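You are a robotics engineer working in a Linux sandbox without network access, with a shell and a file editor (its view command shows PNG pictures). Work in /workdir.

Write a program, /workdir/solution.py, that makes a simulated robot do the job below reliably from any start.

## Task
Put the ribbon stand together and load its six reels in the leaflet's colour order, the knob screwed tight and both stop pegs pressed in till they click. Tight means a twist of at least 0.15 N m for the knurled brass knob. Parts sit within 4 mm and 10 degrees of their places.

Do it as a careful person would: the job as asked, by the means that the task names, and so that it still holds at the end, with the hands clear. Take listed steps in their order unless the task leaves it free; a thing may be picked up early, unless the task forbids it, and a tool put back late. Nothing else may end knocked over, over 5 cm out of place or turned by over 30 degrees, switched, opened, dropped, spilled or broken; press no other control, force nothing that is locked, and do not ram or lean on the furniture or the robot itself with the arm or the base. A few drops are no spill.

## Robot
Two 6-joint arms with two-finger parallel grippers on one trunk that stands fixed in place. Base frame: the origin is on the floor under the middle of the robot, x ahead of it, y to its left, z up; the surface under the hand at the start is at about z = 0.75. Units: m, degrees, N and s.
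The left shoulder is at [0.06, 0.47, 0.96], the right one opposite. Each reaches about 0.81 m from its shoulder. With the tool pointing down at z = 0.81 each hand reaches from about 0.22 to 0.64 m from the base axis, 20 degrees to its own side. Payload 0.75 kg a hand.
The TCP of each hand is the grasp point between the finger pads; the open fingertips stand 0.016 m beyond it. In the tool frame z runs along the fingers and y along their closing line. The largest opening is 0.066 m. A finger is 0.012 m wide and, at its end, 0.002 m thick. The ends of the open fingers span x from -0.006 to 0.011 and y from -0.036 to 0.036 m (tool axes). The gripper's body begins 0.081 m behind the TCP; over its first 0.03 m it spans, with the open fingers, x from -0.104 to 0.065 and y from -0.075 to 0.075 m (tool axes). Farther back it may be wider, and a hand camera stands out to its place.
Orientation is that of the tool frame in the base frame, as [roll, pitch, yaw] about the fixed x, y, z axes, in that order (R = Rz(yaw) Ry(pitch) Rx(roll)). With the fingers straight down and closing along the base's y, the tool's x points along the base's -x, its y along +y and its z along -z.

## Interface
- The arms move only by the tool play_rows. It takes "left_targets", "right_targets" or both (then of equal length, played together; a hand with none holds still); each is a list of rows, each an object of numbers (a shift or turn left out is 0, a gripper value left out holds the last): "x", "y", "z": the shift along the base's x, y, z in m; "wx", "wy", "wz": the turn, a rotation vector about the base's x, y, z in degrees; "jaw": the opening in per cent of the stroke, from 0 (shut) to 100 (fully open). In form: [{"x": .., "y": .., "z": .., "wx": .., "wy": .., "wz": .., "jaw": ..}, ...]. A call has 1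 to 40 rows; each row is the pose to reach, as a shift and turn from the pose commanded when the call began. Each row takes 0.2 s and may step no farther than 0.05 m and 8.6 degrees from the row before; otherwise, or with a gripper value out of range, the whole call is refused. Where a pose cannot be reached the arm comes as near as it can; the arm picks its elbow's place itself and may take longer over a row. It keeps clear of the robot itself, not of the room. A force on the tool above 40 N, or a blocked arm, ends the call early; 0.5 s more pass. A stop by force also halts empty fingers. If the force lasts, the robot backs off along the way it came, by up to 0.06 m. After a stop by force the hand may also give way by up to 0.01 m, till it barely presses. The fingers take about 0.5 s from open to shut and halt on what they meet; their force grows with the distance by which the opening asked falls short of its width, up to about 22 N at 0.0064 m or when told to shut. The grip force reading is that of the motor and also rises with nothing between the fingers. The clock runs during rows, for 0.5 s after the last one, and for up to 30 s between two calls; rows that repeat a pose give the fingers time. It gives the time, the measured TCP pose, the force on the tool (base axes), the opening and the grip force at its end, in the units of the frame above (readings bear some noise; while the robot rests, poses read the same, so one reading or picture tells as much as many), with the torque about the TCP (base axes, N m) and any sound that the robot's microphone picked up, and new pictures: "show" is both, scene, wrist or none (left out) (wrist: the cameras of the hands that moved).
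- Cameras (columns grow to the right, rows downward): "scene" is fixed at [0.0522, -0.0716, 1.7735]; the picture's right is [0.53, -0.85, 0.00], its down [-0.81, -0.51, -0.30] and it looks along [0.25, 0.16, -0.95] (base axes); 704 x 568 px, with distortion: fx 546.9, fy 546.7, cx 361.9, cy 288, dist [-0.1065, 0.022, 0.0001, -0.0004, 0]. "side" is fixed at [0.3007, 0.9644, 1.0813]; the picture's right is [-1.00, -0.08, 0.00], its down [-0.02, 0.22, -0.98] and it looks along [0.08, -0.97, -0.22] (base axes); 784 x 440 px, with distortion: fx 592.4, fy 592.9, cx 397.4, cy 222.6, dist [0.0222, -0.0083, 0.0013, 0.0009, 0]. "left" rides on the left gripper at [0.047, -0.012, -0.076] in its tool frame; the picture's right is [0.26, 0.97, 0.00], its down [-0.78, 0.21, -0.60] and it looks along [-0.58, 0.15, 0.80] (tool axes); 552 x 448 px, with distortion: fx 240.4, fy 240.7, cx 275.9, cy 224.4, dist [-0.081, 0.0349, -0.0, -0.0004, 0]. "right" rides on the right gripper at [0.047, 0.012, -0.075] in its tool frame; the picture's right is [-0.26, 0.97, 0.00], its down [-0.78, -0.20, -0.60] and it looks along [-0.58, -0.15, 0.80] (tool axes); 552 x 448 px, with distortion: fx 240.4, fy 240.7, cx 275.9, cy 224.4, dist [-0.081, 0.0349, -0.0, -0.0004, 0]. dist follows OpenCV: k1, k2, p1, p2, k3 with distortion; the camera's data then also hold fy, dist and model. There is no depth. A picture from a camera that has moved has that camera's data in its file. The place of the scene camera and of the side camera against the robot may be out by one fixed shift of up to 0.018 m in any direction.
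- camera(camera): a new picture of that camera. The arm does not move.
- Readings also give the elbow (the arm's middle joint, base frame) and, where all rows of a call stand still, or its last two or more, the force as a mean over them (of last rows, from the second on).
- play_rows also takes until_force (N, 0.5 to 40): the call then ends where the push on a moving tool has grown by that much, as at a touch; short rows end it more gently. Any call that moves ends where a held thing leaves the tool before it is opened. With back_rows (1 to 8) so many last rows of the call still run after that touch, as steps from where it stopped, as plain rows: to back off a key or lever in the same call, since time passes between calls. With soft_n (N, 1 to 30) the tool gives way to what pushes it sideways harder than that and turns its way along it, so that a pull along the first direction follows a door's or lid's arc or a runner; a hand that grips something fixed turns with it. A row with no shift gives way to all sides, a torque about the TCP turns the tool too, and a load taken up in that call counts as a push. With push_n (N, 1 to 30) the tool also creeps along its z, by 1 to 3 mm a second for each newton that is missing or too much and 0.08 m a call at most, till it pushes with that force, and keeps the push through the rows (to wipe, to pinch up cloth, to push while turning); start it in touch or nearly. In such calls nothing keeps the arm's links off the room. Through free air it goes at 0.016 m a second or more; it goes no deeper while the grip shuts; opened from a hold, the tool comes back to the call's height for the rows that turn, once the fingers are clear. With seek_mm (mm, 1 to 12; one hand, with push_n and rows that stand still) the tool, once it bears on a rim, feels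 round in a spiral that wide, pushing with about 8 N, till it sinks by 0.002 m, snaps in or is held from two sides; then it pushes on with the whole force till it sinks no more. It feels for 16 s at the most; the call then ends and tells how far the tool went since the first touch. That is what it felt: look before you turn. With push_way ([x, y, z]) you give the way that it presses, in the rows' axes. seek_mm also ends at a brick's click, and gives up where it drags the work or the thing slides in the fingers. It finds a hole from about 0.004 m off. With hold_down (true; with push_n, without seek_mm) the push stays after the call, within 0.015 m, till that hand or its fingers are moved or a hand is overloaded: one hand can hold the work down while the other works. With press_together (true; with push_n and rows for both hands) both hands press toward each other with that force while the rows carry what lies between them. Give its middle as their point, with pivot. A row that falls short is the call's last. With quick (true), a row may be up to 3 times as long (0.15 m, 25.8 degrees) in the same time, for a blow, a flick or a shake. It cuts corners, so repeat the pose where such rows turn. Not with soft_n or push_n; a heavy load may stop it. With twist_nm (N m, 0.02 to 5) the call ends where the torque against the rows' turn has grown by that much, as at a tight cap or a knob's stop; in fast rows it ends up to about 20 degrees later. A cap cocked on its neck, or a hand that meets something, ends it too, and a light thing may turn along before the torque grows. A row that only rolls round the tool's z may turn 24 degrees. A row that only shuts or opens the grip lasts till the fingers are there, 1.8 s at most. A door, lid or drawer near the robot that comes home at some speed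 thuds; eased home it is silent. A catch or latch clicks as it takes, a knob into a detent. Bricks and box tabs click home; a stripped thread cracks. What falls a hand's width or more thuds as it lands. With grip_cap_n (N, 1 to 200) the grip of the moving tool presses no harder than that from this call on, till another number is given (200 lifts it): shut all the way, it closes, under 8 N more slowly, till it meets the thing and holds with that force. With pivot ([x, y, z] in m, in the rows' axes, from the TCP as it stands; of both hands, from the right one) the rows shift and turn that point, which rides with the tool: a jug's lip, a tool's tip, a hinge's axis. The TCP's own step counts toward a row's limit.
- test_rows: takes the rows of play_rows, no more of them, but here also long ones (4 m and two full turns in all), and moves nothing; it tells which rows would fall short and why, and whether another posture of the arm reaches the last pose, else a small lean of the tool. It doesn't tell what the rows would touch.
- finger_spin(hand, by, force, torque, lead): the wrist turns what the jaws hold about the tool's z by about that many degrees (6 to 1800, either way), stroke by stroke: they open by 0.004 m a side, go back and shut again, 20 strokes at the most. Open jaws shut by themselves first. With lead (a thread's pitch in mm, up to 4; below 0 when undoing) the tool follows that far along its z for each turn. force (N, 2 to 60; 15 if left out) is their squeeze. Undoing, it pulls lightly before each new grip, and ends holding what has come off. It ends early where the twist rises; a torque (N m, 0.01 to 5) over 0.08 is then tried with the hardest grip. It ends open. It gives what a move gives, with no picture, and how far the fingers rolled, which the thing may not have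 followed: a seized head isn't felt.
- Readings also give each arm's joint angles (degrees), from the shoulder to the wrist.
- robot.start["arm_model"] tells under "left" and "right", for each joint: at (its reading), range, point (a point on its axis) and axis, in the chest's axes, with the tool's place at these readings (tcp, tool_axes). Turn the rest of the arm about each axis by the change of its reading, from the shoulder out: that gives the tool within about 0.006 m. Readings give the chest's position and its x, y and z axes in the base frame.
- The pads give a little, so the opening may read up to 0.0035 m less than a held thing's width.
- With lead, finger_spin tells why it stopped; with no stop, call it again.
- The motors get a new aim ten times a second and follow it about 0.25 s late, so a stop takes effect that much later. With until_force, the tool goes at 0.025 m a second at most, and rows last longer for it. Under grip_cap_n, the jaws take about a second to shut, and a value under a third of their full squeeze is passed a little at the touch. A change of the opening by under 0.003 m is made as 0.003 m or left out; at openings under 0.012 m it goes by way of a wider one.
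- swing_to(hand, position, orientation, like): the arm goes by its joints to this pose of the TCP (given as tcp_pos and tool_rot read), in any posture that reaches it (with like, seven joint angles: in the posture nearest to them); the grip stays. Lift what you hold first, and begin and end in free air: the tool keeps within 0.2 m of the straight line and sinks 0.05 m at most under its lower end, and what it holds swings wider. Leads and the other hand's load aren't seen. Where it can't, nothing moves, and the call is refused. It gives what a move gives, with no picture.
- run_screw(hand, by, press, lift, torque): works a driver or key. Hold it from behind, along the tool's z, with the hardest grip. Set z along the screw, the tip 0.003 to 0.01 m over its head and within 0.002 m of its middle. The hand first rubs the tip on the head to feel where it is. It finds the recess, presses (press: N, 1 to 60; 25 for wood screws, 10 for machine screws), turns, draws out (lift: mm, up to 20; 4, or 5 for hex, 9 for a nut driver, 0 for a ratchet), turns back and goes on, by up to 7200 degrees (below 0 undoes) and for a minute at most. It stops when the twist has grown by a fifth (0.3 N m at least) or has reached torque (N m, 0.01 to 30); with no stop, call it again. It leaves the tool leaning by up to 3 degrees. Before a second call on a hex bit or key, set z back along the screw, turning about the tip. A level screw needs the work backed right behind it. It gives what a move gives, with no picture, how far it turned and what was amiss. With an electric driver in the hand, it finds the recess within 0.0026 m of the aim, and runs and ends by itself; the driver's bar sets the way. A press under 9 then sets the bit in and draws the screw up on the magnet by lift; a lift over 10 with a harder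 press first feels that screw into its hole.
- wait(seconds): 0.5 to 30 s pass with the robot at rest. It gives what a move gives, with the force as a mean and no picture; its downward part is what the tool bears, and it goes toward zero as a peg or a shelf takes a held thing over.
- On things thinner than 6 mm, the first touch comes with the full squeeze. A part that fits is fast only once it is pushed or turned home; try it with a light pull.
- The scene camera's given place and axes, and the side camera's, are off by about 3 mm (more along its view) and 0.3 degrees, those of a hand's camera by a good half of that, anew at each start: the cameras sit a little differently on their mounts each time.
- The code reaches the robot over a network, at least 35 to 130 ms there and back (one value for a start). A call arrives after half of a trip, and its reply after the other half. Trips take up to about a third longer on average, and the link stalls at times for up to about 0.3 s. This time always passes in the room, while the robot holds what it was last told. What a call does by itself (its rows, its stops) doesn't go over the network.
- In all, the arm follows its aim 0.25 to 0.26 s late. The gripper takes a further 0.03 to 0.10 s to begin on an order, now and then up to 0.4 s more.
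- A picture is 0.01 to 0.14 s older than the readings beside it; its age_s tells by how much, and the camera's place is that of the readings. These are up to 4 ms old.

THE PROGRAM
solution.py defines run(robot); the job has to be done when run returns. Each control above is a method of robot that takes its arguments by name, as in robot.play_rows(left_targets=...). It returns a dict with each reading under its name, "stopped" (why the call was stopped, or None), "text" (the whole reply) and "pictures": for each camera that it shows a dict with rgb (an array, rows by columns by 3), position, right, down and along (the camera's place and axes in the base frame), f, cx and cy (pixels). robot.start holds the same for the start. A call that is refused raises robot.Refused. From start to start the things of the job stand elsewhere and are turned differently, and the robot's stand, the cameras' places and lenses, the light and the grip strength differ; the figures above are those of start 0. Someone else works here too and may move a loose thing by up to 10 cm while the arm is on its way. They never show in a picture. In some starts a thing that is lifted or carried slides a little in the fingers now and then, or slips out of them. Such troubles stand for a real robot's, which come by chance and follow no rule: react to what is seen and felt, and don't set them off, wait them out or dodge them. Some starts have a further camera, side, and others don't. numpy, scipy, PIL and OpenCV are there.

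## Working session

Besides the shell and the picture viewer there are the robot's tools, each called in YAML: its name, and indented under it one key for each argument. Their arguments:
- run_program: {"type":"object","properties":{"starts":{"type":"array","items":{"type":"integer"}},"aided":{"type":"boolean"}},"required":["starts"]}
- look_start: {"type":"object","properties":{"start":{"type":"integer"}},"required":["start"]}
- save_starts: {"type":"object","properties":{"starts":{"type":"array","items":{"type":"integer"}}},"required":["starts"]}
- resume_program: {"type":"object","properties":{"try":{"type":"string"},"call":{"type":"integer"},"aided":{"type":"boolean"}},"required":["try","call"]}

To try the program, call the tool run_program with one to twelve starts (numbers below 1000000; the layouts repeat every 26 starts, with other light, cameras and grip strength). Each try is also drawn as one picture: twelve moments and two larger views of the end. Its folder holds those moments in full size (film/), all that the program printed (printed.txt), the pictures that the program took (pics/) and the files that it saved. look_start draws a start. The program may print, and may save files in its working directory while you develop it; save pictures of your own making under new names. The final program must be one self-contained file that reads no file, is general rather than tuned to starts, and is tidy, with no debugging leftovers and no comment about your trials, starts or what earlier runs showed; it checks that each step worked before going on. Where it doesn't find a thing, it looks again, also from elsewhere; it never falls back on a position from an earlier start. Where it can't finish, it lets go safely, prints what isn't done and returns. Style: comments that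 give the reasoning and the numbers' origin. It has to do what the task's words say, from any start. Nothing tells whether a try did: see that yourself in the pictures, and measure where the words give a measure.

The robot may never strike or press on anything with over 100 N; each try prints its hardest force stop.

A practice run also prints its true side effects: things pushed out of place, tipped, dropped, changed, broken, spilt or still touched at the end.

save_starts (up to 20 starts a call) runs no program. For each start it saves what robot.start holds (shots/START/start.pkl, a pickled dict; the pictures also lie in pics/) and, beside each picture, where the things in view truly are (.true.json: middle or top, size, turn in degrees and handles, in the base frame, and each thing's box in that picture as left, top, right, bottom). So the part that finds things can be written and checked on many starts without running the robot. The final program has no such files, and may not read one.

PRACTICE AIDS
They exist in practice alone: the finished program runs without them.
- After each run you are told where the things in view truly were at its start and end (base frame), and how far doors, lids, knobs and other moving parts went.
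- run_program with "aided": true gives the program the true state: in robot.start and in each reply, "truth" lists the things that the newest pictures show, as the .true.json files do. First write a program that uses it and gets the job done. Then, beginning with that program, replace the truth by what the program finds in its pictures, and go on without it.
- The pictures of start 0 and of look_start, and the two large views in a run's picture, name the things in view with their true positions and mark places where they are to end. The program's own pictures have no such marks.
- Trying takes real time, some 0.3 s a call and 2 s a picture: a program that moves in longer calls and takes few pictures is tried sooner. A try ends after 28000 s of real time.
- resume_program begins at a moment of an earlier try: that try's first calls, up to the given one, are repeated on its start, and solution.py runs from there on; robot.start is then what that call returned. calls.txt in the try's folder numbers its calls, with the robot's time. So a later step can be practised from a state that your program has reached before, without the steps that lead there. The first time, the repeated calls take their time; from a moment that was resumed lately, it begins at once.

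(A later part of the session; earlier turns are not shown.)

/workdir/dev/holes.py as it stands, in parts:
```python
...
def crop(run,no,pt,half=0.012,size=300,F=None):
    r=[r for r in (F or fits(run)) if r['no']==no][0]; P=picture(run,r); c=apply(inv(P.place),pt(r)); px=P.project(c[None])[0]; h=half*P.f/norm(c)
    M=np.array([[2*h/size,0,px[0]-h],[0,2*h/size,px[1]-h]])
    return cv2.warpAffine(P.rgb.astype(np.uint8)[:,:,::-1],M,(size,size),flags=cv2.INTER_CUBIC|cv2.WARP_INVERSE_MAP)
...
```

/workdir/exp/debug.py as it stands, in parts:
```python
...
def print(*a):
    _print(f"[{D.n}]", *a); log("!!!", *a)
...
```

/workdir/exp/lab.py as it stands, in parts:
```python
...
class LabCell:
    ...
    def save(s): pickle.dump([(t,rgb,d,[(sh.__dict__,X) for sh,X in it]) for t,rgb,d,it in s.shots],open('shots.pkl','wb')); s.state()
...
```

```bash
cd /workdir; sed -n 1,140p src/f_cell.py; cat exp/debug.py; cat dev/build.sh; cat dev/prep.py
```

```text
# ---------------------------------------------------------------------------
# The work cell: the link to the robot, and what is known of the things in it.
# ---------------------------------------------------------------------------
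# Hand poses (for the left; x, y, z, turn, tilt, way of tilt) that show the table from all
# sides and turn every joint a good deal, so that their offsets can be told apart.
VIEWS = ((0.30, 0.30, 0.96, -25, 0, 0), (0.27, 0.08, 0.95, 0, 25, -30), (0.47, 0.18, 0.97, -165, 0, 0),
         (0.45, 0.28, 0.96, -100, 30, -90), (0.42, 0.20, 0.96, 90, 55, -90))

# One sighting of a point: its first guess on the table, its height, and where a camera has it in its own axes.
Landmark = namedtuple("Landmark", "key place height arm picture seen")


class Moved(Trouble):
    """A part was seen, but not where it was expected."""


class Cell:
    def __init__(self, robot):
        self.robot = robot
        self.arms = [Arm(self, hand, robot.start) for hand in SIDE]
        self.stand, self.bar = Thing("stand", STAND, "walnut"), Thing("cross bar", BAR, "beech")
        self.knob, self.block = Thing("knob", KNOB, "brass"), Thing("spare block", BLOCK, "beech")
        self.reels = {colour: Thing(f"{colour} reel", REEL, colour) for colour in RIBBONS}
        self.pegs = [Thing("stop peg", PEG, "walnut") for _ in range(2)]
        # Large and telling things come first; each that is found is ruled out for the next.
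        self.parts = [self.stand, *self.reels.values(), self.bar, self.block, self.knob, *self.pegs]
        self.leaflet, self.platform = Thing("leaflet", LEAFLET), Thing("platform", PLATFORM, place=np.eye(4))
        self.order = None
        self.clicks = 0
        self.scene_error = np.eye(4)
        # The cells of the table, and how far each lies from anything but bare table and from unknown things.
        self.top = np.ones(CELLS.shape[:2], bool)
        self.bare = np.zeros(CELLS.shape[:2])
        self.clutter = np.ones(CELLS.shape[:2])

    def call(self, control, **arguments):
        try:
            reply = getattr(self.robot, control)(**arguments)
        except self.robot.Refused as refusal:
            raise Refusal(f"{control} was refused: {refusal}") from None
        self.clicks += any(line.startswith("heard") and "snap" in line for line in reply["text"].splitlines())
        if "left_tcp_pos" in reply:
            for arm in self.arms:
                arm.read(reply)
        return reply

    def known(self, *but):
        """The things whose place is known, but for those named."""
        return [thing for thing in (self.platform, self.leaflet, *self.parts)
                if thing.known and not any(thing is other for other in but)]

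    def held(self, arm):
        return next((part for part in self.parts if part.carrier is arm), None)

    def obstacles(self, *but, also=()):
        """All known things but those named and those that a hand carries."""
        return Obstacles([thing for thing in (*self.known(*but), *also) if not any(map(thing.rides, self.arms))],
                         self.clutter)

    def loose(self):
        """The parts that lie on the table and are still to go on the stand."""
        return [part for part in self.known(self.stand) if part.kind.opening and part.carrier is None]

    def travel(self, arm, q, jaw=None):
        load = [np.column_stack([moved_balls(inv(arm.pose) @ part.pose, part.shape.balls), part.shape.balls[:, 3]])
                for part in self.parts if part.rides(arm)]
        arm.travel(q, self.obstacles(), np.vstack(load + [np.zeros((0, 4))]), jaw)

    def park(self, arm):
        if np.abs(arm.q - PARKED).max() > 5.0:
            self.travel(arm, PARKED)

    def move(self, arm, T, jaw=None):
        """Send a hand to a pose in free air. Only one arm works at a time, so they never meet."""
        for other in self.arms:
            if other is not arm:
                self.park(other)
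        q = arm.posture(T)
        if q is None:
            raise Trouble(f"the {arm.hand} arm can't reach its goal")
        self.travel(arm, q, jaw)

    # -- Looking from afar --------------------------------------------------
    def scene_picture(self):
        for arm in self.arms:
            self.park(arm)
        picture = Picture(self.call("camera", camera="scene")["pictures"]["scene"])
        picture.place = picture.place @ self.scene_error
        picture.table = table_colour([picture])
        return picture

    def tour(self, arm, lift=0.0):
        """Pictures from the five views, each raised till the hand has 4 cm of room."""
        side = SIDE[arm.hand]
        for x, y, z, turn, tilt, way in VIEWS:
            T = pose(rot(np.cross(heading(side * way), UP) * tilt) @ tool_turn(side * turn), (x, side * y, z + lift))
            for _ in range(6):
                if self.obstacles(self.platform).clearance(*arm.balls(arm.margins(T)[0], STROKE)).min() < 0.04:
                    T = shifted(T, 0.01 * UP)
            if arm.posture(T) is not None:
                self.move(arm, T, None if self.held(arm) else STROKE)
                yield arm.look()

    def find(self, picture, part):
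        """Look for a part all over the table, in the way that it lay before and then in all others."""
        def look(region, level):
            rests = [part.rest], [rest for rest in part.kind.rests if rest is not part.rest]
            found = (search(picture, part, self.known(part), some, region, level=level) for some in rests)
            return next(filter(None, found), None)

        fits = [look(self.top, 0.0)]
        if part.fallen and self.stand.known:
            fit = look(STAND.shape.distance(apply(inv(self.stand.pose), CELLS + 0.01 * UP)) < 0.001, PLATE_TOP)
            # The plate's own edges can pass for half of a part.
            fits.append(fit if fit and fit.share > 0.7 else None)
        fit = max(filter(None, fits), key=lambda fit: fit.merit, default=None)
        if fit:
            before, same = part.local, fit.rest is part.rest
            part.rest, part.missing = fit.rest, False
            part.put(part.levelled(fit.pose))
            # Reels may hide the stand's label, and a part on its side looks alike both ways; the smaller turn holds.
            alike = self.bar.rides(part) or same and part.rest.roll
            if alike and abs(wrap(part.yaw() - bearing(before[:3, :3] @ part.rest.pose[0, :3]))) > 90:
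                part.put(turned(part.pose, rot_z(180)))
        return bool(fit)

    def survey(self, picture=None):
        """Bring the places of all parts up to date, and map the free table; gives the reels seen on the bar."""
        picture = picture or self.scene_picture()
        self.top = table_top(picture)
        if self.order is None:
            self.order, self.leaflet.local = read_leaflet(picture) or (None, None)
        loose = [part for part in self.parts if part.carrier is None]
        for part in loose:
            if part.known:
                fit = fit_thing(picture, part, [part.pose], ON_TABLE, 0.0, self.known(part))
                part.missing = (fit.share < 0.6 or gap(fit.pose, part.pose)[0] > 0.008
                                or colour_match(picture, part, fit.pose) < 0.15)
        for part in loose:
            if not part.known:


# ======================= development only: logging, overlays, resume =======================
import pickle, os, sys, time, traceback
np.set_printoptions(precision=1, suppress=True, linewidth=200)
class D:
    n = 0; t = 0.0; k = 0; truth = []; job = None; pics = {}; log = None; last = None
def log(*a):
    D.log.write(f"{D.n:4d} {D.t:6.1f} " + " ".join(str(x) for x in a) + "\n"); D.log.flush()
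_print = print
def print(*a):
    _print(f"[{D.n}]", *a); log("!!!", *a)
def true_of(name):
    key = {"stand": "stand base", "knob": "knurled", "spare block": "peg block"}.get(name, name.replace(" reel", " ribbon reel"))
    return [t for t in D.truth if key in t["name"] and "yaw" in t]
def true_rel(name):
    s = true_of("stand"); out = []
    for t in true_of(name):
        if name == "stand" or not s: out.append(f"{t['centre']} y{t['yaw']:.0f} t{t['tilt']}")
        else:
            S = pose(rot_z(s[0]["yaw"]), (*s[0]["centre"][:2], TABLE)); out.append(f"{apply(inv(S), t['centre'])*1000} y{wrap(t['yaw']-s[0]['yaw']):.0f} t{t['tilt']}")
    return " ".join(out)
_call = Cell.call
def call(self, control, **kw):
    try: r = _call(self, control, **kw)
    except Refusal as e:
        log("REFUSED", str(e)[:200]); raise
    D.n += 1; D.t = r.get("t", D.t); D.last = r if "left_ft_force" in r else D.last
    if r.get("pictures") and r.get("truth"): D.truth = r["truth"]
    extra = [l[:160] for l in r["text"].split("\n") if not l.startswith(("t:", "left_", "right_", "chest", "stops so far", "left joints", "right joints", "taken", "truth"))]
    if extra and control != "camera": log("  >>", control, extra)
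    return r
Cell.call = call
_pic_init = Picture.__init__
def pic_init(self, data):
    _pic_init(self, data); self.no = D.n; self.raw = {k: v for k, v in data.items() if k != "rgb"}
Picture.__init__ = pic_init
_fit_thing = fit_thing
def fit_thing(picture, thing, guesses, spread, reach, others, axes=np.eye(3), tries=3, but=()):
    fit = _fit_thing(picture, thing, guesses, spread, reach, others, axes, tries, but)
    who = sys._getframe(1).f_code.co_name
    if who not in ("search", "landmarks", "survey") or (who == "survey" and fit.share < 0.6):
        G = guesses[0]
        log(f"    fit {who} {thing.name} pic {picture.no} share {fit.share:.2f} n {fit.amount:.0f} off", (fit.pose - G)[:3, 3] * 1000, rotvec(fit.pose[:3, :3] @ G[:3, :3].T))
        pickle.dump((picture.no, who, thing.name, D.job.cell.parts.index(thing), picture.raw, picture.place, np.packbits(picture.hidden), list(guesses), spread, reach, axes, fit.pose,
                     [(D.job.cell.parts.index(o) if o in D.job.cell.parts else -1, o.pose, o.rides(thing) * (1 + o.firm)) for o in others], thing.pose), D.fits)
        D.fits.flush()
        if picture.no not in D.pics:
            D.pics[picture.no] = 1; cv2.imwrite(f"ov/{picture.no:04d}.png", picture.rgb.astype(np.uint8)[:, :, ::-1])
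    return fit
def wrap_method(cls, name, before=None, after=None):
    old = getattr(cls, name)
    def new(self, *a, **k):
        if before: before(self, *a, **k)
        n = D.n; r = old(self, *a, **k)
        if after: after(self, r, D.n - n, *a, **k)
        return r
    setattr(cls, name, new)
def desc(g):
    T = g.site @ inv(g.hold.part); return f"{g.arm.hand} tilt {angle_between(T[:3,2],-UP):.0f} cost {g.cost:.1f} at {g.site[:3,3]*1000} final {g.hold.final}"
def rel(cell, part): 
    r = inv(cell.stand.pose) @ part.pose; return f"{r[:3,3]*1000} z{r[:3,2]*57.3} x{r[:3,0]*57.3}"
def force(a): return np.array(D.last.get(a.hand + "_ft_force", [0, 0, 0]))
wrap_method(Arm, "settle", after=lambda s, r, n, T, tip=GRIP, *a, **k: log("  settle", r, n, (apply(s.pose, tip) - apply(T, tip)) * 1000, f"{gap(s.pose,T)[1]:.1f}", "q", s.q))
wrap_method(Arm, "roll", after=lambda s, r, n, *a, **k: log("  roll", f"q6 {s.q[5]:.0f} lag {s.aim[5]-s.q[5]:.1f} tq", s.torque[2], "F", force(s), "w", s.width, s.pose[:3, 3] * 1000))
wrap_method(Arm, "travel", after=lambda s, r, n, goal, *a, **k: log("  travel", s.hand, n, "miss", (s.pose - s.tool(goal))[:3, 3] * 1000, "q", s.q))
wrap_method(Arm, "set_jaw", after=lambda s, r, n, *a, **k: log("  jaw", a, s.width))
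def played(s, r, n, *a, **k):
    if k.get("push_way"):
        p = D.job.cell.held(s); log("  push", k["push_n"], s.pose[:3, 3] * 1000, "F", force(s), "tip", apply(inv(D.job.cell.bar.pose) @ p.pose, PEG_TIP) * 1000 - (0, 0, 6) if p else "")
    if k.get("twist_nm"): log("  wind", k.get("push_n"), f"q6 {s.q[5]:.0f} tq", s.torque[2], "F", force(s), "w", s.width, apply(s.pose, KNOB_HOLD[:3, 3]) * 1000, f"h {D.job.cell.knob.local[2,3]*1000:.1f}")
wrap_method(Arm, "play", after=played)
def regripped(s, r, n, a):
    t = true_of("stand"); log("  regrip", f"stand {s.cell.stand.pose[:3,3]*1000} {s.cell.stand.yaw():.1f}", "knob in tool", (inv(a.pose) @ s.cell.knob.pose)[:3, 3] * 1000, "TRUE", true_rel("knob"), true_rel("stand"))
wrap_method(Job, "regrip", after=regripped)
wrap_method(Handler, "pick", before=lambda s, p, g: log("PICK", p.name, desc(g)),
            after=lambda s, r, n, p, g: log("  held", p.name, g.arm.width, (p.local - g.hold.part)[:3, 3] * 1000, rotvec(p.local[:3, :3] @ g.hold.part[:3, :3].T)))
wrap_method(Handler, "roll_over", before=lambda s, p, g: log("ROLL", p.name, p.kind.rests.index(p.rest), desc(g)))
wrap_method(Cell, "check_rest", before=lambda c, pic, p, fit: log("    rest", p.kind.rests.index(p.rest), "TRUE", true_rel(p.name)))
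wrap_method(Handler, "slide_stand", before=lambda s, g, site: log("SLIDE", desc(g), "steps", len(site), "to", site[-1, :3, 3] * 1000, f"{bearing(site[-1,:3,0]):.0f} from {s.cell.stand.yaw():.0f}"),
            after=lambda s, r, n, g, site: log("  slid", s.cell.stand.pose[:3, 3] * 1000, f"{s.cell.stand.yaw():.0f}"))
wrap_method(Handler, "put_down", before=lambda s, a, site: log("PUT", s.cell.held(a).name, site[:3, 3] * 1000, f"{bearing(site[:3,0]):.0f}"))
def sighted(s, r, n, a, *x):
    p = s.cell.held(a)
    if p: log("  sight", p.name, rel(s.cell, p), "TRUE", true_rel(p.name))
wrap_method(Job, "sight", after=lambda s, r, n, a, *x: sys._getframe(2).f_code.co_name != "sight_end" and sighted(s, r, n, a))
wrap_method(Job, "sight_end", after=sighted)
wrap_method(Job, "seen_on_stand", after=lambda s, r, n, pic, p, *a: log("  on stand", p.name, r[:3, 3] * 1000, f"yaw {bearing(r[:3,0]):.1f}", "TRUE", true_rel(p.name)))
def tip_at(s, tip):
    if s.cell.knob.firm: return (apply(inv(s.cell.bar.pose) @ s.pose, tip) * 1000 - (0, 0, 6))
    return apply(inv(s.cell.stand.pose) @ s.pose, tip) * 1000 - (0, 0, 141)
def true_peg(s):
    if not (D.truth and D.peg_truth): return ""
    D.truth = s.cell.robot.camera(camera=s.hand)["truth"]; D.n += 1
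    return "TRUE " + true_rel("stop peg") + " bar " + true_rel("cross bar")
D.peg_truth = False
wrap_method(Arm, "feel", after=lambda s, r, n, T, tip, d, *w: log("  felt", r, tip_at(s, tip), "F", force(s), true_peg(s)))
wrap_method(Arm, "press", after=lambda s, r, n, tip, f, q=None: log("  pressed", f, tip_at(s, tip), "F", force(s), "tq", s.torque[2], f"w {s.width*1000:.1f}", s.cell.clicks))
wrap_method(Job, "press_home", after=lambda s, r, n, a, *x: log("  home", r, true_peg(a)))
def surveyed(c, r, n, *a):
    bad = []
    for p in c.parts:
        ts = true_of(p.name)
        if p.carrier is None and not p.known: bad.append(p.name + " unknown")
        elif p.carrier is None and ts:
            d = min(norm((p.pose[:3, 3] - t["centre"])[:2]) for t in ts)
            if d > 0.012: bad.append(f"{p.name} off {d*1000:.0f}")
    log("survey", bad)
wrap_method(Cell, "survey", after=surveyed)
wrap_method(Cell, "find", after=lambda c, r, n, pic, p: log("    find", p.name, r, p.pose[:3, 3] * 1000 if r else "", p.kind.rests.index(p.rest), "pic", pic.no))
wrap_method(Cell, "calibrate", after=lambda c, r, n: log("calibrated", [a.offset for a in c.arms], [(a.mount - a.given_mount)[:3, 3] * 1000 for a in c.arms], c.order))
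def dump(job, steps):
    c = job.cell; who = lambda t: None if t.carrier is None else t.carrier.hand if isinstance(t.carrier, Arm) else c.parts.index(t.carrier)
    pickle.dump(dict(arms=[{k: getattr(a, k) for k in ("offset", "table", "bias", "aim", "given_mount", "mount", "way_out", "q", "width")} for a in c.arms],
                     parts=[(t.local, who(t), t.kind.rests.index(t.rest), t.missing, t.firm) for t in c.parts], leaflet=c.leaflet.local,
                     cell={k: getattr(c, k) for k in ("order", "scene_error")}, maps=(c.bare.astype(np.float16), c.clutter.astype(np.float16)), left=len(steps)), open(f"ov/state_{D.n:04d}.pkl", "wb"))
def restore(job, st):
    c = job.cell
    for a, d in zip(c.arms, st["arms"]): a.__dict__.update(d)
    for t, (local, who, rest, missing, *firm) in zip(c.parts, st["parts"]):
        t.local, t.rest, t.missing, t.firm = local, t.kind.rests[rest], missing, any(firm)
        t.carrier = None if who is None else c.arms[list(SIDE).index(who)] if isinstance(who, str) else c.parts[who]
    c.leaflet.local = st["leaflet"]; c.__dict__.update(st["cell"]); c.bare, c.clutter = (m.astype(float) for m in st["maps"])
wrap_method(Job, "do", before=lambda s, steps: (log("=== STEP", steps[0].name, f"cpu {time.process_time():.0f}"), dump(s, steps)))
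_job_init = Job.__init__
def job_init(self, cell):
    _job_init(self, cell); D.job = self
Job.__init__ = job_init
_run = run
def run(robot):
    os.makedirs("ov", exist_ok=True); D.log = open("log.txt", "w"); D.fits = open("ov/fits.pkl", "wb"); D.truth = robot.start.get("truth", [])
    try:
        if robot.start.get("t", 1) == 0: return _run(robot)
        st = pickle.load(open("/workdir/v/state.pkl", "rb")); D.n = st["call"] + 3
        robot.start = robot.wait(seconds=0.5); robot.start["pictures"] = {h: robot.camera(camera=h)["pictures"][h] for h in SIDE}
        job = Job(Cell(robot)); restore(job, st); steps = job.steps()[-st["left"]:]
        for _ in range(st.get("count", 99)):
            if steps: job.attempt(steps[0].name, partial(job.do, steps), st.get("tries", 7)); steps.pop(0)
    except Exception:
        log(traceback.format_exc()); _print(traceback.format_exc()[-600:])
    finally:
        if robot.start.get("truth"):
            D.truth = robot.camera(camera="scene")["truth"]
            with suppress(Exception):
                b = true_of("cross bar")[0]; B = pose(rot_z(true_of("stand")[0]["yaw"]), b["centre"]); B = pose(rot_z(b["yaw"] + 180 * (abs(wrap(b["yaw"] - bearing(B[:3, 0]))) > 90)), b["centre"])
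                log("END", [round(apply(inv(B), true_of(c + " reel")[0]["centre"])[0] * 1000, 1) for c in D.job.cell.order], [apply(inv(B), p["centre"]) * 1000 for p in true_of("stop peg")], true_rel("knob"), true_rel("cross bar"))
        _print(f"calls {D.n} t {D.t:.0f} cpu {time.process_time():.0f}")
wrap_method(Job, "slide_reel", before=lambda s, r, x: print("slide", r.name, f"{x*1000:.1f}", vec(*[s.cell.reels[c].local[0, 3] * 1000 for c in s.cell.order])))
#!/bin/bash
cd /workdir
cat src/[a-z]_*.py "$@" > solution.py
python3 -m py_compile solution.py && wc -l solution.py
import pickle,sys
run,call=sys.argv[1],int(sys.argv[2]); st=pickle.load(open(f'/workdir/runs/{run}/ov/state_{call:04d}.pkl','rb')); st['call']=call
for a in sys.argv[3:]: k,v=a.split('='); st[k]=int(v)
pickle.dump(st,open('/workdir/v/state.pkl','wb')); print('left',st['left'])
```

View /workdir/runs/072_start346/film.png

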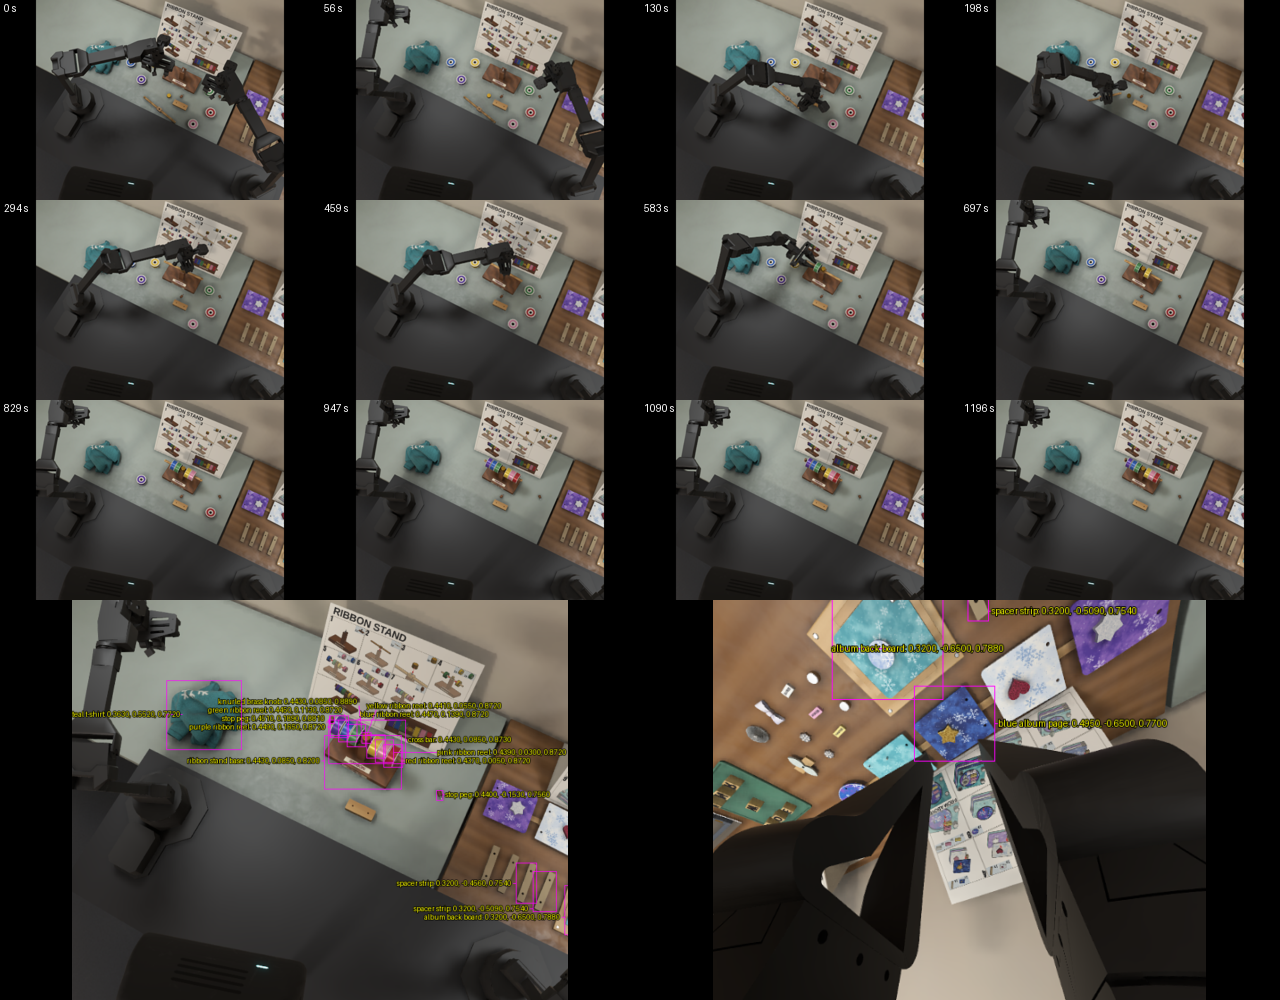

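```bash
cd /workdir; sed -n 615,720p runs/072_start346/calls.txt | awk '{printf "%s %s %s | ", $1,$2,$4}'; echo; ls runs/072_start346/pics | tail -50 | tr '\n' ' '; ls runs/072_start346/film; grep -n "def feel_in" -A48 src/i_job.py
```

```text
615 930.1 swing_to | 616 931.3 play_rows | 617 933.1 play_rows | 618 934.5 play_rows | 619 934.5 camera | 620 936.8 play_rows | 621 936.9 camera | 622 938.5 play_rows | 623 938.6 camera | 624 940.9 play_rows | 625 945.7 play_rows | 626 947.3 play_rows | 627 947.4 camera | 628 954.3 play_rows | 629 955.5 play_rows | 630 955.5 camera | 631 958.0 play_rows | 632 958.8 swing_to | 633 959.7 swing_to | 634 960.6 swing_to | 635 961.4 swing_to | 636 961.5 camera | 637 962.9 play_rows | 638 963.8 swing_to | 639 964.6 swing_to | 640 966.2 play_rows | 641 968.4 play_rows | 642 968.5 camera | 643 973.4 play_rows | 644 978.1 play_rows | 645 979.0 play_rows | 646 979.1 camera | 647 980.6 play_rows | 648 981.4 swing_to | 649 982.3 swing_to | 650 983.1 swing_to | 651 984.0 swing_to | 652 984.1 camera | 653 985.4 swing_to | 654 986.2 swing_to | 655 987.1 swing_to | 656 988.1 swing_to | 657 988.9 swing_to | 658 989.8 swing_to | 659 990.6 swing_to | 660 991.4 swing_to | 661 992.1 swing_to | 662 992.9 swing_to | 663 993.7 swing_to | 664 994.5 swing_to | 665 995.7 play_rows | 666 996.6 swing_to | 667 997.5 swing_to | 668 998.3 swing_to | 669 999.2 swing_to | 670 1000.1 swing_to | 671 1000.9 swing_to | 672 1001.8 swing_to | 673 1002.6 swing_to | 674 1003.5 swing_to | 675 1004.4 swing_to | 676 1005.2 swing_to | 677 1006.0 swing_to | 678 1006.7 swing_to | 679 1007.5 swing_to | 680 1008.4 swing_to | 681 1009.1 swing_to | 682 1009.9 swing_to | 683 1010.7 swing_to | 684 1011.6 swing_to | 685 1011.6 camera | 686 1013.2 play_rows | 687 1015.0 play_rows | 688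 1017.4 play_rows | 689 1017.4 camera | 690 1018.8 play_rows | 691 1019.6 swing_to | 692 1020.5 swing_to | 693 1021.2 swing_to | 694 1022.0 swing_to | 695 1022.8 swing_to | 696 1023.6 swing_to | 697 1024.4 swing_to | 698 1025.2 swing_to | 699 1026.0 swing_to | 700 1026.8 swing_to | 701 1027.6 swing_to | 702 1028.4 swing_to | 703 1029.2 swing_to | 704 1030.0 swing_to | 705 1030.8 swing_to | 706 1031.7 swing_to | 707 1033.3 play_rows | 708 1037.5 play_rows | 709 1037.5 camera | 710 1042.3 play_rows | 711 1042.3 camera | 712 1043.7 play_rows | 713 1044.5 swing_to | 714 1045.4 swing_to | 715 1046.2 swing_to | 716 1047.1 swing_to | 717 1047.8 swing_to | 718 1048.6 swing_to | 719 1049.4 swing_to | 720 1050.2 swing_to | 
648_right.json 648_right.png 658_right.json 658_right.png 664_right.json 664_right.png 666_right.json 666_right.png 668_right.json 668_right.png 672_scene.json 672_scene.png 675_left.json 675_left.png 681_left.json 681_left.png 687_left.json 687_left.png 691_left.json 691_left.png 697_left.json 697_left.png 731_left.json 731_left.png 735_left.json 735_left.png 755_scene.json 755_scene.png 757_left.json 757_left.png 779_scene.json 779_scene.png 781_left.json 781_left.png 802_scene.json 802_scene.png 804_left.json 804_left.png 826_scene.json 826_scene.png 828_left.json 828_left.png 849_scene.json 849_scene.png 851_left.json 851_left.png 873_scene.json 873_scene.png 875_left.json 875_left.png 00_0s.png
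01_56s.png
02_130s.png
03_198s.png
04_294s.png
05_459s.png
06_583s.png
07_697s.png
08_829s.png
09_947s.png
10_1090s.png
11_1196s.png
66:    def feel_in(self, arm, mouth, tip, beside):
67-        """Lower the held part's point `tip` 3 mm past the pose `mouth`, where a pin meets its hole.
68-
69-        The part's distance from the camera is uncertain by 4 mm; a touch `beside` the mouth settles it.
70-        Gives a function that tells the tip's height over the mouth.
71-        """
72-        part = self.cell.held(arm)
73-
74-        def tool(shift):
75-            return mouth @ pose(None, shift - tip) @ inv(part.local)
76-
77-        def height():
78-            return (apply(part.pose, tip) - mouth[:3, 3])[2]
79-
80-        # A picture can't tell well how a touch has tilted the part, so it gets one round for each grip.
81-        part.askew = True
82-        if not arm.feel(shifted(tool(0.007 * UP), beside), apply(part.local, tip), 0.012):
83-            raise Trouble(f"the {part.name} does not meet the stand")
84-        sight_line = apply(part.pose, tip) - (arm.pose @ arm.mount)[:3, 3]
85-        part.put(shifted(part.pose, -height() / sight_line[2] * sight_line), arm)
86-        for shift in HOPS:
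87-            arm.glide(shifted(arm.pose, (0.004 - height()) * UP), 0.003)
88-            arm.feel(tool(shift + 0.002 * UP), apply(part.local, tip), 0.006)
89-            # A hole may be snug: 6 N take a peg's pin only 2 to 5 mm in, but beside the hole they take it nowhere.
90-            for force in (6, 6, 9, 9):
91-                if height() < -0.003 or arm.press(apply(part.local, tip), force)[2] > -0.0005 and height() > -0.0015:
92-                    break
93-            if height() < -0.003:
94-                return height
95-        raise Trouble(f"the {part.name} does not go on")
96-
97-    # -- Bar and knob -------------------------------------------------------
98-    def onto_stud(self, arm, turn, thickness):
99-        """Look at the stud from either side of the held part, and feel the part's hole onto it."""
100-        cell, stand, part = self.cell, self.cell.stand, self.cell.held(arm)
101-        top, underside = STUD_TOP * UP, -thickness / 2 * UP
102-
103-        def tool(aside, up):
104-            return stand.pose @ pose(turn, top) @ pose(None, (0, aside, up) - underside) @ inv(part.local)
105-
106-        cell.move(arm, tool(0, 0.03))
107-        arm.way_out = arm.pose
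108-        self.sight(arm, 0.02, top)
109-        peeks = []
110-        for aside in (PEEK, -PEEK):
111-            arm.glide(tool(aside, 0.012))
112-            self.sight(arm, 0.004, top)
113-            peeks.append(stand.pose)
114-        stand.put(between(*peeks, 0.5))
```

```bash
cd /workdir; grep -n "def feel" -A32 src/e_arm.py; grep -n "def press" -A22 src/e_arm.py; grep -n "def relax" -A12 src/e_arm.py;  grep -n "def play" -A28 src/e_arm.py; grep -h "heard" runs/*/log.txt | sed 's/^ *[0-9]* *[0-9.]* *//' | cut -c1-260 | sed 's/[0-9][0-9.]*/N/g' | sort | uniq -c | sort -rn | head -30
```

```text
283:    def feel(self, T, tip, depth, way=-UP):
284-        """Settle at T and go on in the same stroke by 2 mm steps; tells whether `tip` met something within `depth`."""
285-        self.settle(T, tip, way, within=0.0003)
286-        step, marks = self.stroke(T, tip, way) / 2, [apply(self.pose, tip) @ way]
287-        while marks[-1] < apply(T, tip) @ way + depth:
288-            self.swing(self.aim + step)
289-            marks.append(apply(self.pose, tip) @ way)
290-            # A joint may stick for one step in free air, but not for two; these press with about 3 N.
291-            if len(marks) > 2 and marks[-1] - marks[-3] < 0.0014:
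292-                return True
293-        return False
294-
295-    def press(self, tip, force, q=None):
296-        """Bear straight down on what tool point `tip` touches, in this posture or in `q`; gives how far the tip went.
297-
298-        Sent straight down, the springy arm would push sideways with 0.7 of its force and slide off.
299-        So each joint is wound up by its own share of the force, and by half of its friction.
300-        """
301-        q = self.q if q is None else q
302-        before, torques = apply(self.pose, tip), -force * np.degrees(self.jacobian(q, tip)[2])
303-        low, high = self.band(q)
304-        self.swing(q + np.degrees(torques / STIFFNESS) + (low + high) / 2 + np.tanh(torques) * (high - low) / 4)
305-        return apply(self.pose, tip) - before
306-
307-    def set_jaw(self, width, rows=3, **options):
308-        return self.play([self.aim] * rows, jaw=width, **options)
309-
310-    def roll(self, angle, step, **options):
311-        """Turn the last joint alone by `angle`, `step` degrees a row; a stop ends it."""
312-        count = math.ceil(abs(angle) / step)
313-        commands = [self.aim + vec(0, 0, 0, 0, 0, angle * (k + 1) / count) for k in range(count)]
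314-        for first in range(0, count, int(170 / step)):
315-            reply = self.play(commands[first:first + int(170 / step)], **options)
295:    def press(self, tip, force, q=None):
296-        """Bear straight down on what tool point `tip` touches, in this posture or in `q`; gives how far the tip went.
297-
298-        Sent straight down, the springy arm would push sideways with 0.7 of its force and slide off.
299-        So each joint is wound up by its own share of the force, and by half of its friction.
300-        """
301-        q = self.q if q is None else q
302-        before, torques = apply(self.pose, tip), -force * np.degrees(self.jacobian(q, tip)[2])
303-        low, high = self.band(q)
304-        self.swing(q + np.degrees(torques / STIFFNESS) + (low + high) / 2 + np.tanh(torques) * (high - low) / 4)
305-        return apply(self.pose, tip) - before
306-
307-    def set_jaw(self, width, rows=3, **options):
308-        return self.play([self.aim] * rows, jaw=width, **options)
309-
310-    def roll(self, angle, step, **options):
311-        """Turn the last joint alone by `angle`, `step` degrees a row; a stop ends it."""
312-        count = math.ceil(abs(angle) / step)
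313-        commands = [self.aim + vec(0, 0, 0, 0, 0, angle * (k + 1) / count) for k in range(count)]
314-        for first in range(0, count, int(170 / step)):
315-            reply = self.play(commands[first:first + int(170 / step)], **options)
316-            if reply["stopped"]:
317-                break
199:    def relax(self):
200-        """Command the present posture, so that the arm bears on nothing."""
201-        self.swing(self.q + self.band(self.q).mean(0))
202-
203-    def follow(self, postures, jaw=None, rest=1, **options):
204-        """Go through the postures, a row each, and stand for `rest` more rows."""
205-        commands = []
206-        for command in self.aims(postures):
207-            last = commands[-1] if commands else self.aim
208-            distance, angle = gap(forward(self.hand, last)[0], forward(self.hand, command)[0])
209-            parts = int(max(distance / 0.045, angle / 8.0)) + 1
210-            commands += [last + (command - last) * (k + 1) / parts for k in range(parts)]
211-        commands += [commands[-1]] * rest
168:    def play(self, commands, jaw=None, **options):
169-        """One call of rows through the commanded postures."""
170-        start = forward(self.hand, self.aim)[0]
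171-        rows = []
172-        for command in commands:
173-            T = forward(self.hand, command)[0]
174-            values = np.concatenate([T[:3, 3] - start[:3, 3], rotvec(T[:3, :3] @ start[:3, :3].T)])
175-            rows.append(dict(zip(("x", "y", "z", "wx", "wy", "wz"), map(float, values))))
176-            if jaw is not None:
177-                rows[-1]["jaw"] = float(np.clip(100 * jaw / STROKE, 0, 100))
178-        reply = self.cell.call("play_rows", **{self.hand + "_targets": rows}, **options)
179-        self.aim = commands[-1]
180-        if reply["stopped"]:
181-            self.relax()
182-        return reply
183-
184-    def swing(self, command):
185-        """Command a posture outright. Rows leave each joint some 0.2 degrees off its aim, this 0.05."""
186-        T = forward(self.hand, command)[0]
187-        angles = Rotation.from_matrix(T[:3, :3]).as_euler("xyz", degrees=True)
188-        try:
189-            reply = self.cell.call("swing_to", hand=self.hand, position=T[:3, 3].tolist(),
190-                                   orientation=angles.tolist(), like=np.insert(command, 2, 0.0).tolist())
191-        except Refusal:
192-            return self.play([command] * 2)
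193-        self.aim = command
194-        if reply["stopped"]:
195-            self.aim = self.q + self.band(self.q).mean(0)
196-            raise Trouble(f"the {self.hand} arm was stopped: {reply['stopped']}")
    126 >> swing_to ['heard: snap']
     45 >> play_rows ['heard: thud']
      6 >> play_rows ['heard: snap']
      3 >> play_rows ['the left tool went since the first touch: [N, N, -N]', 'heard: snap', 'stopped in row N (left hand): it sank and bears again, or is held from two sides; the commanded pose is now the measured one']
      2 >> swing_to ['heard: thud']
      2 >> play_rows ['the right tool went since the first touch: [-N, -N, -N]', 'heard: snap', 'stopped in row N (right hand): it sank and bears again, or is held from two sides; the commanded pose is now the measured one']
      2 >> play_rows ['heard: thud', 'stopped in row N (right hand): the held thing left the tool; the commanded pose is now the measured one']
      1 >> play_rows ['the right tool went since the first touch: [N, N, -N]', 'heard: snap', 'stopped in row N (right hand): it sank and bears again, or is held from two sides; the commanded pose is now the measured one']
      1 >> play_rows ['the left tool went since the first touch: [N, -N, -N]', 'heard: snap', 'stopped in row N (left hand): it sank and bears again, or is held from two sides; the commanded pose is now the measured one']
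      1 >> play_rows ['the left tool went since the first touch: [-N, N, -N]', 'heard: snap', 'stopped in row N (left hand): it sank and bears again, or is held from two sides; the commanded pose is now the measured one']
      1 >> play_rows ['the left tool went since the first touch: [-N, -N, -N]', 'heard: snap', 'stopped in row N (left hand): it sank and bears again, or is held from two sides; the commanded pose is now the measured one']
      1 >> play_rows ['heard: thud', 'stopped in row N (left hand): the held thing left the tool; the commanded pose is now the measured one']
```

```bash
cd /workdir; cp -r src /tmp/src_c; dev/build.sh exp/debug.py
```

```text
2924 solution.py
```

run_program:
  starts: [346]
  aided: false

```text
start 346: the program ran to its end; ended at 1087 s after 748 calls; force stops 0; side effects: none; picture: runs/073_start346/film.png
truly, at the start (base frame, m): ribbon stand base middle [0.444, 0.084, 0.82], turned -91.0 degrees; cross bar middle [0.227, 0.115, 0.758], turned 76.0 degrees; purple ribbon reel middle [0.333, 0.281, 0.762], turned -75.0 degrees; blue ribbon reel middle [0.4, 0.386, 0.762], turned 177.0 degrees; green ribbon reel middle [0.445, -0.083, 0.762], turned 47.0 degrees; yellow ribbon reel middle [0.46, 0.262, 0.762], turned 150.0 degrees; pink ribbon reel middle [0.233, -0.082, 0.762], turned 92.0 degrees; red ribbon reel middle [0.332, -0.139, 0.762], turned -53.0 degrees; knurled brass knob middle [0.32, 0.103, 0.758], turned -50.0 degrees; stop peg middle [0.44, -0.153, 0.756], turned 44.0 degrees; stop peg middle [0.353, 0.039, 0.756], turned 163.0 degrees; peg block middle [0.3, 0.025, 0.758], turned -90.0 degrees; spacer strip middle [0.32, -0.35, 0.754], turned -88.0 degrees; purple album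 page middle [0.495, -0.34, 0.77], turned -89.0 degrees; ribbon stand leaflet middle [0.638, 0.102, 0.883], turned -89.0 degrees; spacer strip middle [0.32, -0.403, 0.754], turned -91.0 degrees
truly, at the end (base frame, m): ribbon stand base middle [0.446, 0.084, 0.82], turned -93.0 degrees; cross bar middle [0.446, 0.084, 0.873], turned 87.0 degrees; purple ribbon reel middle [0.451, 0.163, 0.872], turned -3.0 degrees; blue ribbon reel middle [0.449, 0.138, 0.872], turned 177.0 degrees; green ribbon reel middle [0.448, 0.111, 0.872], turned 177.0 degrees; yellow ribbon reel middle [0.445, 0.056, 0.872], turned -3.0 degrees; pink ribbon reel middle [0.443, 0.03, 0.872], turned 177.0 degrees; red ribbon reel middle [0.442, 0.004, 0.872], turned 176.0 degrees; knurled brass knob middle [0.446, 0.084, 0.889], turned -65.0 degrees; stop peg middle [0.44, -0.02, 0.881], turned -81.0 degrees; stop peg middle [0.452, 0.188, 0.881], turned 82.0 degrees; teal t-shirt middle [0.363, 0.552, 0.772], its own corners (two of the hem, then the upper outer ends) [[0.311, 0.545, 0.755], [0.33, 0.553, 0.752], [0.4, 0.495, 0.751], [0.278, 0.63, 0.751]], the middle of its top edge [0.41, 0.596, 0.752], 23% lying open; album back board middle [0.32, -0.65, 0.788], turned -90.0 degrees; spacer strip middle [0.32, -0.509, 0.754], turned -92.0 degrees; spacer strip middle [0.32, -0.456, 0.754], turned -89.0 degrees; blue album page middle [0.495, -0.65, 0.77], turned -89.0 degrees
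[748] Done: the stand is together, loaded and pegged.
calls 748 t 1086 cpu 92
```

```bash
cd /workdir; cp /tmp/final_c.py solution.py; grep -n "first stop peg" -A60 runs/073_start346/log.txt | cut -c1-200 | head -75; python3 - <<'E'
from PIL import Image
ims=[Image.open(f'/workdir/runs/072_start346/pics/{n}_left.png') for n in (691,697,731,735,757,781)]
W,H=ims[0].size
out=Image.new('RGB',(3*500,2*420))
for i,im in enumerate(ims):
    out.paste(im.crop((170,130,420,340)).resize((500,420),Image.LANCZOS),((i%3)*500,(i//3)*420))
out.save('/workdir/v/a.png')
E
```

```text
520: 609  902.4 === STEP first stop peg cpu 83
521- 611  908.6   travel right 2 miss [-2.2  1.7 -2.5] q [-19.8 -15.2 100.6  -0.   85.1   0.3]
522- 612  908.6     fit measure_reels stand pic 612 share 0.78 n 173 off [-1.   0.7 -0.3] [-0.2 -0.9  0.7]
523- 612  908.6 survey []
524- 612  908.6 PICK stop peg left tilt 20 cost 0.1 at [356.5  35.  756.5] final True
525- 614  916.4   travel left 2 miss [-0.7  0.  -0.4] q [ 62.6  29.5  95.  -22.   43.1  43.1]
526- 615  916.4     fit watch stop peg pic 615 share 0.98 n 32 off [ 1.6  0.5 -1. ] [0.1 0.2 9.9]
527- 620  922.1   settle True 5 [-0.   0.2  0.5] 0.3 q [ 62.7  36.9  90.  -26.2  43.7  55.9]
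528- 621  922.1     fit watch stop peg pic 621 share 0.98 n 40 off [-0.5 -0.   1.1] [0.  0.1 0.5]
529- 624  925.3   settle True 3 [0.3 0.  0.2] 0.3 q [ 61.9  41.3  87.8 -26.9  41.5  56.4]
530- 625  926.9   jaw (0.0, 4) 0.0116
531- 627  929.0     fit <genexpr> stop peg pic 627 share 0.98 n 41 off [-0.7  0.5  1.9] [ 0.  0. -0.]
532- 627  929.0     fit <genexpr> stop peg pic 627 share 0.98 n 41 off [-0.7  0.5  1.9] [ 0.  0. -0.]
533- 627  929.0   held stop peg 0.0116 [ 0.9  0.3 -2.5] [-0.  -0.1  0. ]
534- 630  939.6   travel left 3 miss [0.5 1.6 1. ] q [ 10.4  29.9 103.7  74.3  74.4  45.9]
535- 631  939.6     fit <genexpr> stop peg pic 631 share 0.97 n 31 off [0.1 0.3 0.3] [-0. -0. -0.]
536- 631  939.6     fit <genexpr> stop peg pic 631 share 0.97 n 31 off [0.1 0.3 0.3] [-0. -0. -0.]
537- 631  939.6     fit watch stand pic 631 share 0.85 n 158 off [-1.6  0.6 -1.8] [-0.   0.   0.9]
538- 631  939.6     fit watch stand pic 631 share 0.85 n 159 off [-0.1  0.   0. ] [0.  0.1 0. ]
539- 631  939.6   sight stop peg [-124.9    3.4  165.5] z[ 0.5 -0.1 57.3] x[-57.3   1.3   0.5] TRUE 
540- 634  942.8   settle True 3 [ 0.2  0.4 -0.2] 0.6 q [ 13.3  30.8 104.7  77.7  71.2  44.2]
541- 635  942.8     fit <genexpr> stop peg pic 635 share 0.81 n 27 off [0.2 0.7 0.7] [ 0. -0. -0.]
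542- 635  942.8     fit <genexpr> stop peg pic 635 share 0.81 n 27 off [0.2 0.7 0.7] [ 0. -0. -0.]
543- 635  942.8     fit watch stand pic 635 share 0.88 n 179 off [-1.9  0.1  1.3] [-0.1  0.  -0. ]
544- 635  942.8     fit watch stand pic 635 share 0.88 n 178 off [-0.1 -0.1  0. ] [-0.   0.1  0. ]
545- 635  942.8   sight stop peg [-103.7    2.8  153.6] z[ 0.5 -0.3 57.3] x[-57.3   0.2   0.5] TRUE 
546- 641  948.4   settle True 6 [ 0.2 -0.2  0.2] 0.4 q [ 12.5  31.1 104.6  77.2  72.8  44.2]
547- 646  952.4   felt True [-109.    -0.2   -0.6] F [-4.   0.1  6.4] 
548- 651  957.0   settle True 4 [ 0.1 -0.   0.5] 0.1 q [ 13.2  31.6 104.8  78.1  71.8  43.4]
549- 654  959.4   felt True [-104.4    0.2   -0.9] F [-8.5  2.6  6.6] 
550- 655  960.2   pressed 6 [-104.6   -0.1   -2.6] F [ 3.8 -2.9  5. ] tq -0.19 w 11.6 0
551- 656  961.0   pressed 6 [-104.5   -0.2   -2.7] F [ 3.4 -0.9  5.8] tq -0.19 w 11.6 0
552- 657  961.8   pressed 9 [-104.6   -0.5   -4.9] F [ 1.1 -2.7  7.7] tq -0.14 w 11.6 0
553- 658  962.6   pressed 8 [-104.5   -0.5   -5.9] F [ 1.2 -2.3  8.2] tq -0.09 w 11.6 0
554- 659  963.4   pressed 8 [-104.6   -0.5   -6. ] F [ 0.9 -2.2  9.5] tq -0.12 w 11.6 0
555- 660  964.4   pressed 11 [-104.6   -0.5   -6.9] F [ 2.7 -1.8 10.5] tq -0.07 w 11.6 0
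556- 661  965.2   pressed 11 [-104.6   -0.6   -7.2] F [ 0.7 -1.7 11.4] tq -0.17 w 11.6 0
557- 662  966.0   >> swing_to ['heard: snap']
558- 662  966.0   pressed 14 [-104.8   -0.5  -11.5] F [ 6.4 -4.2 11.7] tq -0.16 w 11.6 1
559- 663  966.8   home True 
560- 664  968.2   jaw (0.028,) 0.0276
561- 665  970.0 === STEP second stop peg cpu 86
562- 666  974.8   travel left 1 miss [-0.7 -0.7 -0.1] q [-19.9 -15.1 100.1   0.   85.1  -0.1]
563- 667  974.8     fit measure_reels stand pic 667 share 0.79 n 178 off [ 0.6 -1.3 -0.5] [-0.1 -1.1  0.2]
564- 667  974.8 survey []
565- 667  974.8 PICK stop peg right tilt 20 cost 0.3 at [ 451.1 -155.7  756.5] final True
566- 668  979.7   travel right 1 miss [-1.  -0.6 -0.9] q [ 36.1  25.9 101.8  12.4  36.2 -34.7]
567- 669  979.7     fit watch stop peg pic 669 share 0.95 n 35 off [-2.4 -1.3  0.1] [  0.    0.1 166.4]
568- 670  981.4 PICK stop peg right tilt 0 cost 0.4 at [ 448.7 -157.   756.6] final False
569- 671  984.6   travel right 1 miss [ 0.9 -0.1  1. ] q [40.6 38.9 74.8 -2.2 67.6 -6.2]
570- 672  984.6     fit watch stop peg pic 672 share 0.86 n 31 off [0.8 0.1 0. ] [-0.1  0.1 -0.4]
571- 675  988.6   settle True 3 [0.1 0.2 1.5] 0.3 q [40.7 42.5 76.4 -2.3 62.3 -5.8]
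572- 676  988.6     fit watch stop peg pic 676 share 0.82 n 38 off [0.4 0.8 1. ] [-0.2  0.2 -1.3]
573- 679  991.8   settle True 3 [0.5 0.6 1.1] 0.3 q [40.6 45.8 76.6 -2.1 58.7 -4.4]
574- 680  993.4   jaw (0.0, 4) 0.0116
575- 682  995.6     fit <genexpr> stop peg pic 682 share 0.71 n 43 off [-0.  -0.5  2.4] [ 0. -0.  0.]
576- 682  995.6     fit <genexpr> stop peg pic 682 share 0.71 n 43 off [-0.  -0.5  2.4] [ 0. -0.  0.]
577- 682  995.6   held stop peg 0.0116 [ 1.6 -0.4 -1.4] [-0. -0. -0.]
578- 682  995.6 PUT stop peg [ 440.  -150.   756.5] 0
579- 684 1003.1   travel right 2 miss [-1.7  1.1  0.1] q [ 41.4  39.2  78.7  -2.1  63.3 101. ]
580- 685 1003.1     fit <genexpr> stop peg pic 685 share 0.73 n 44 off [0.  0.1 0.3] [0. 0. 0.]
```

View /workdir/v/a.png

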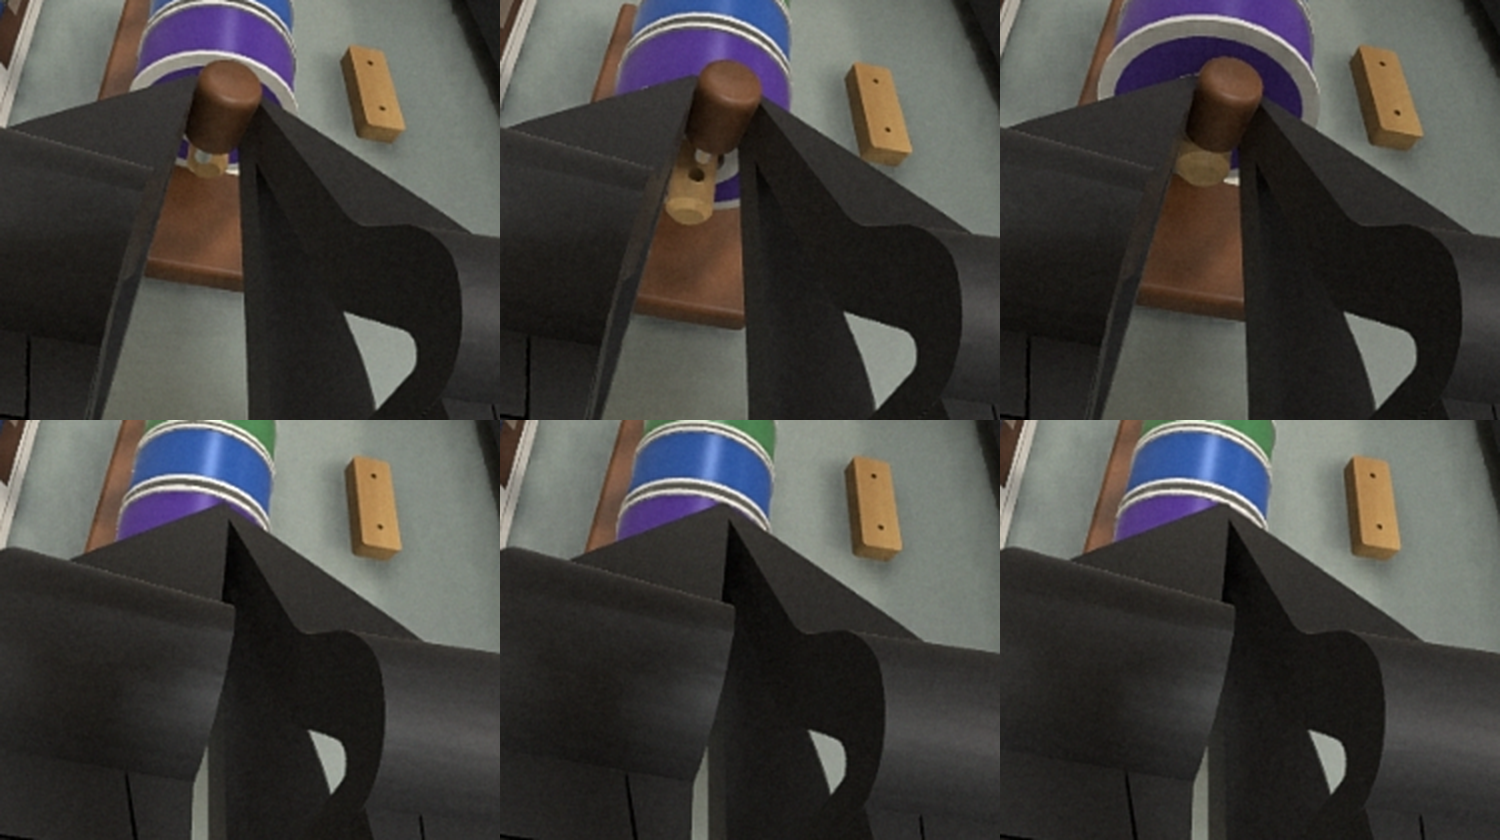

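```bash
cd /workdir; cat > solution.py <<'E'
def run(robot):
    s = robot.start
    print([l[:150] for l in s["text"].splitlines() if not l.startswith(("right", "chest", "truth", "left joints"))])
    print([(t["name"], t["centre"], t.get("tilt")) for t in robot.camera(camera="left")["truth"] if "stop peg" in t["name"] or "cross" in t["name"]])
E
```

```text
(no output)
```

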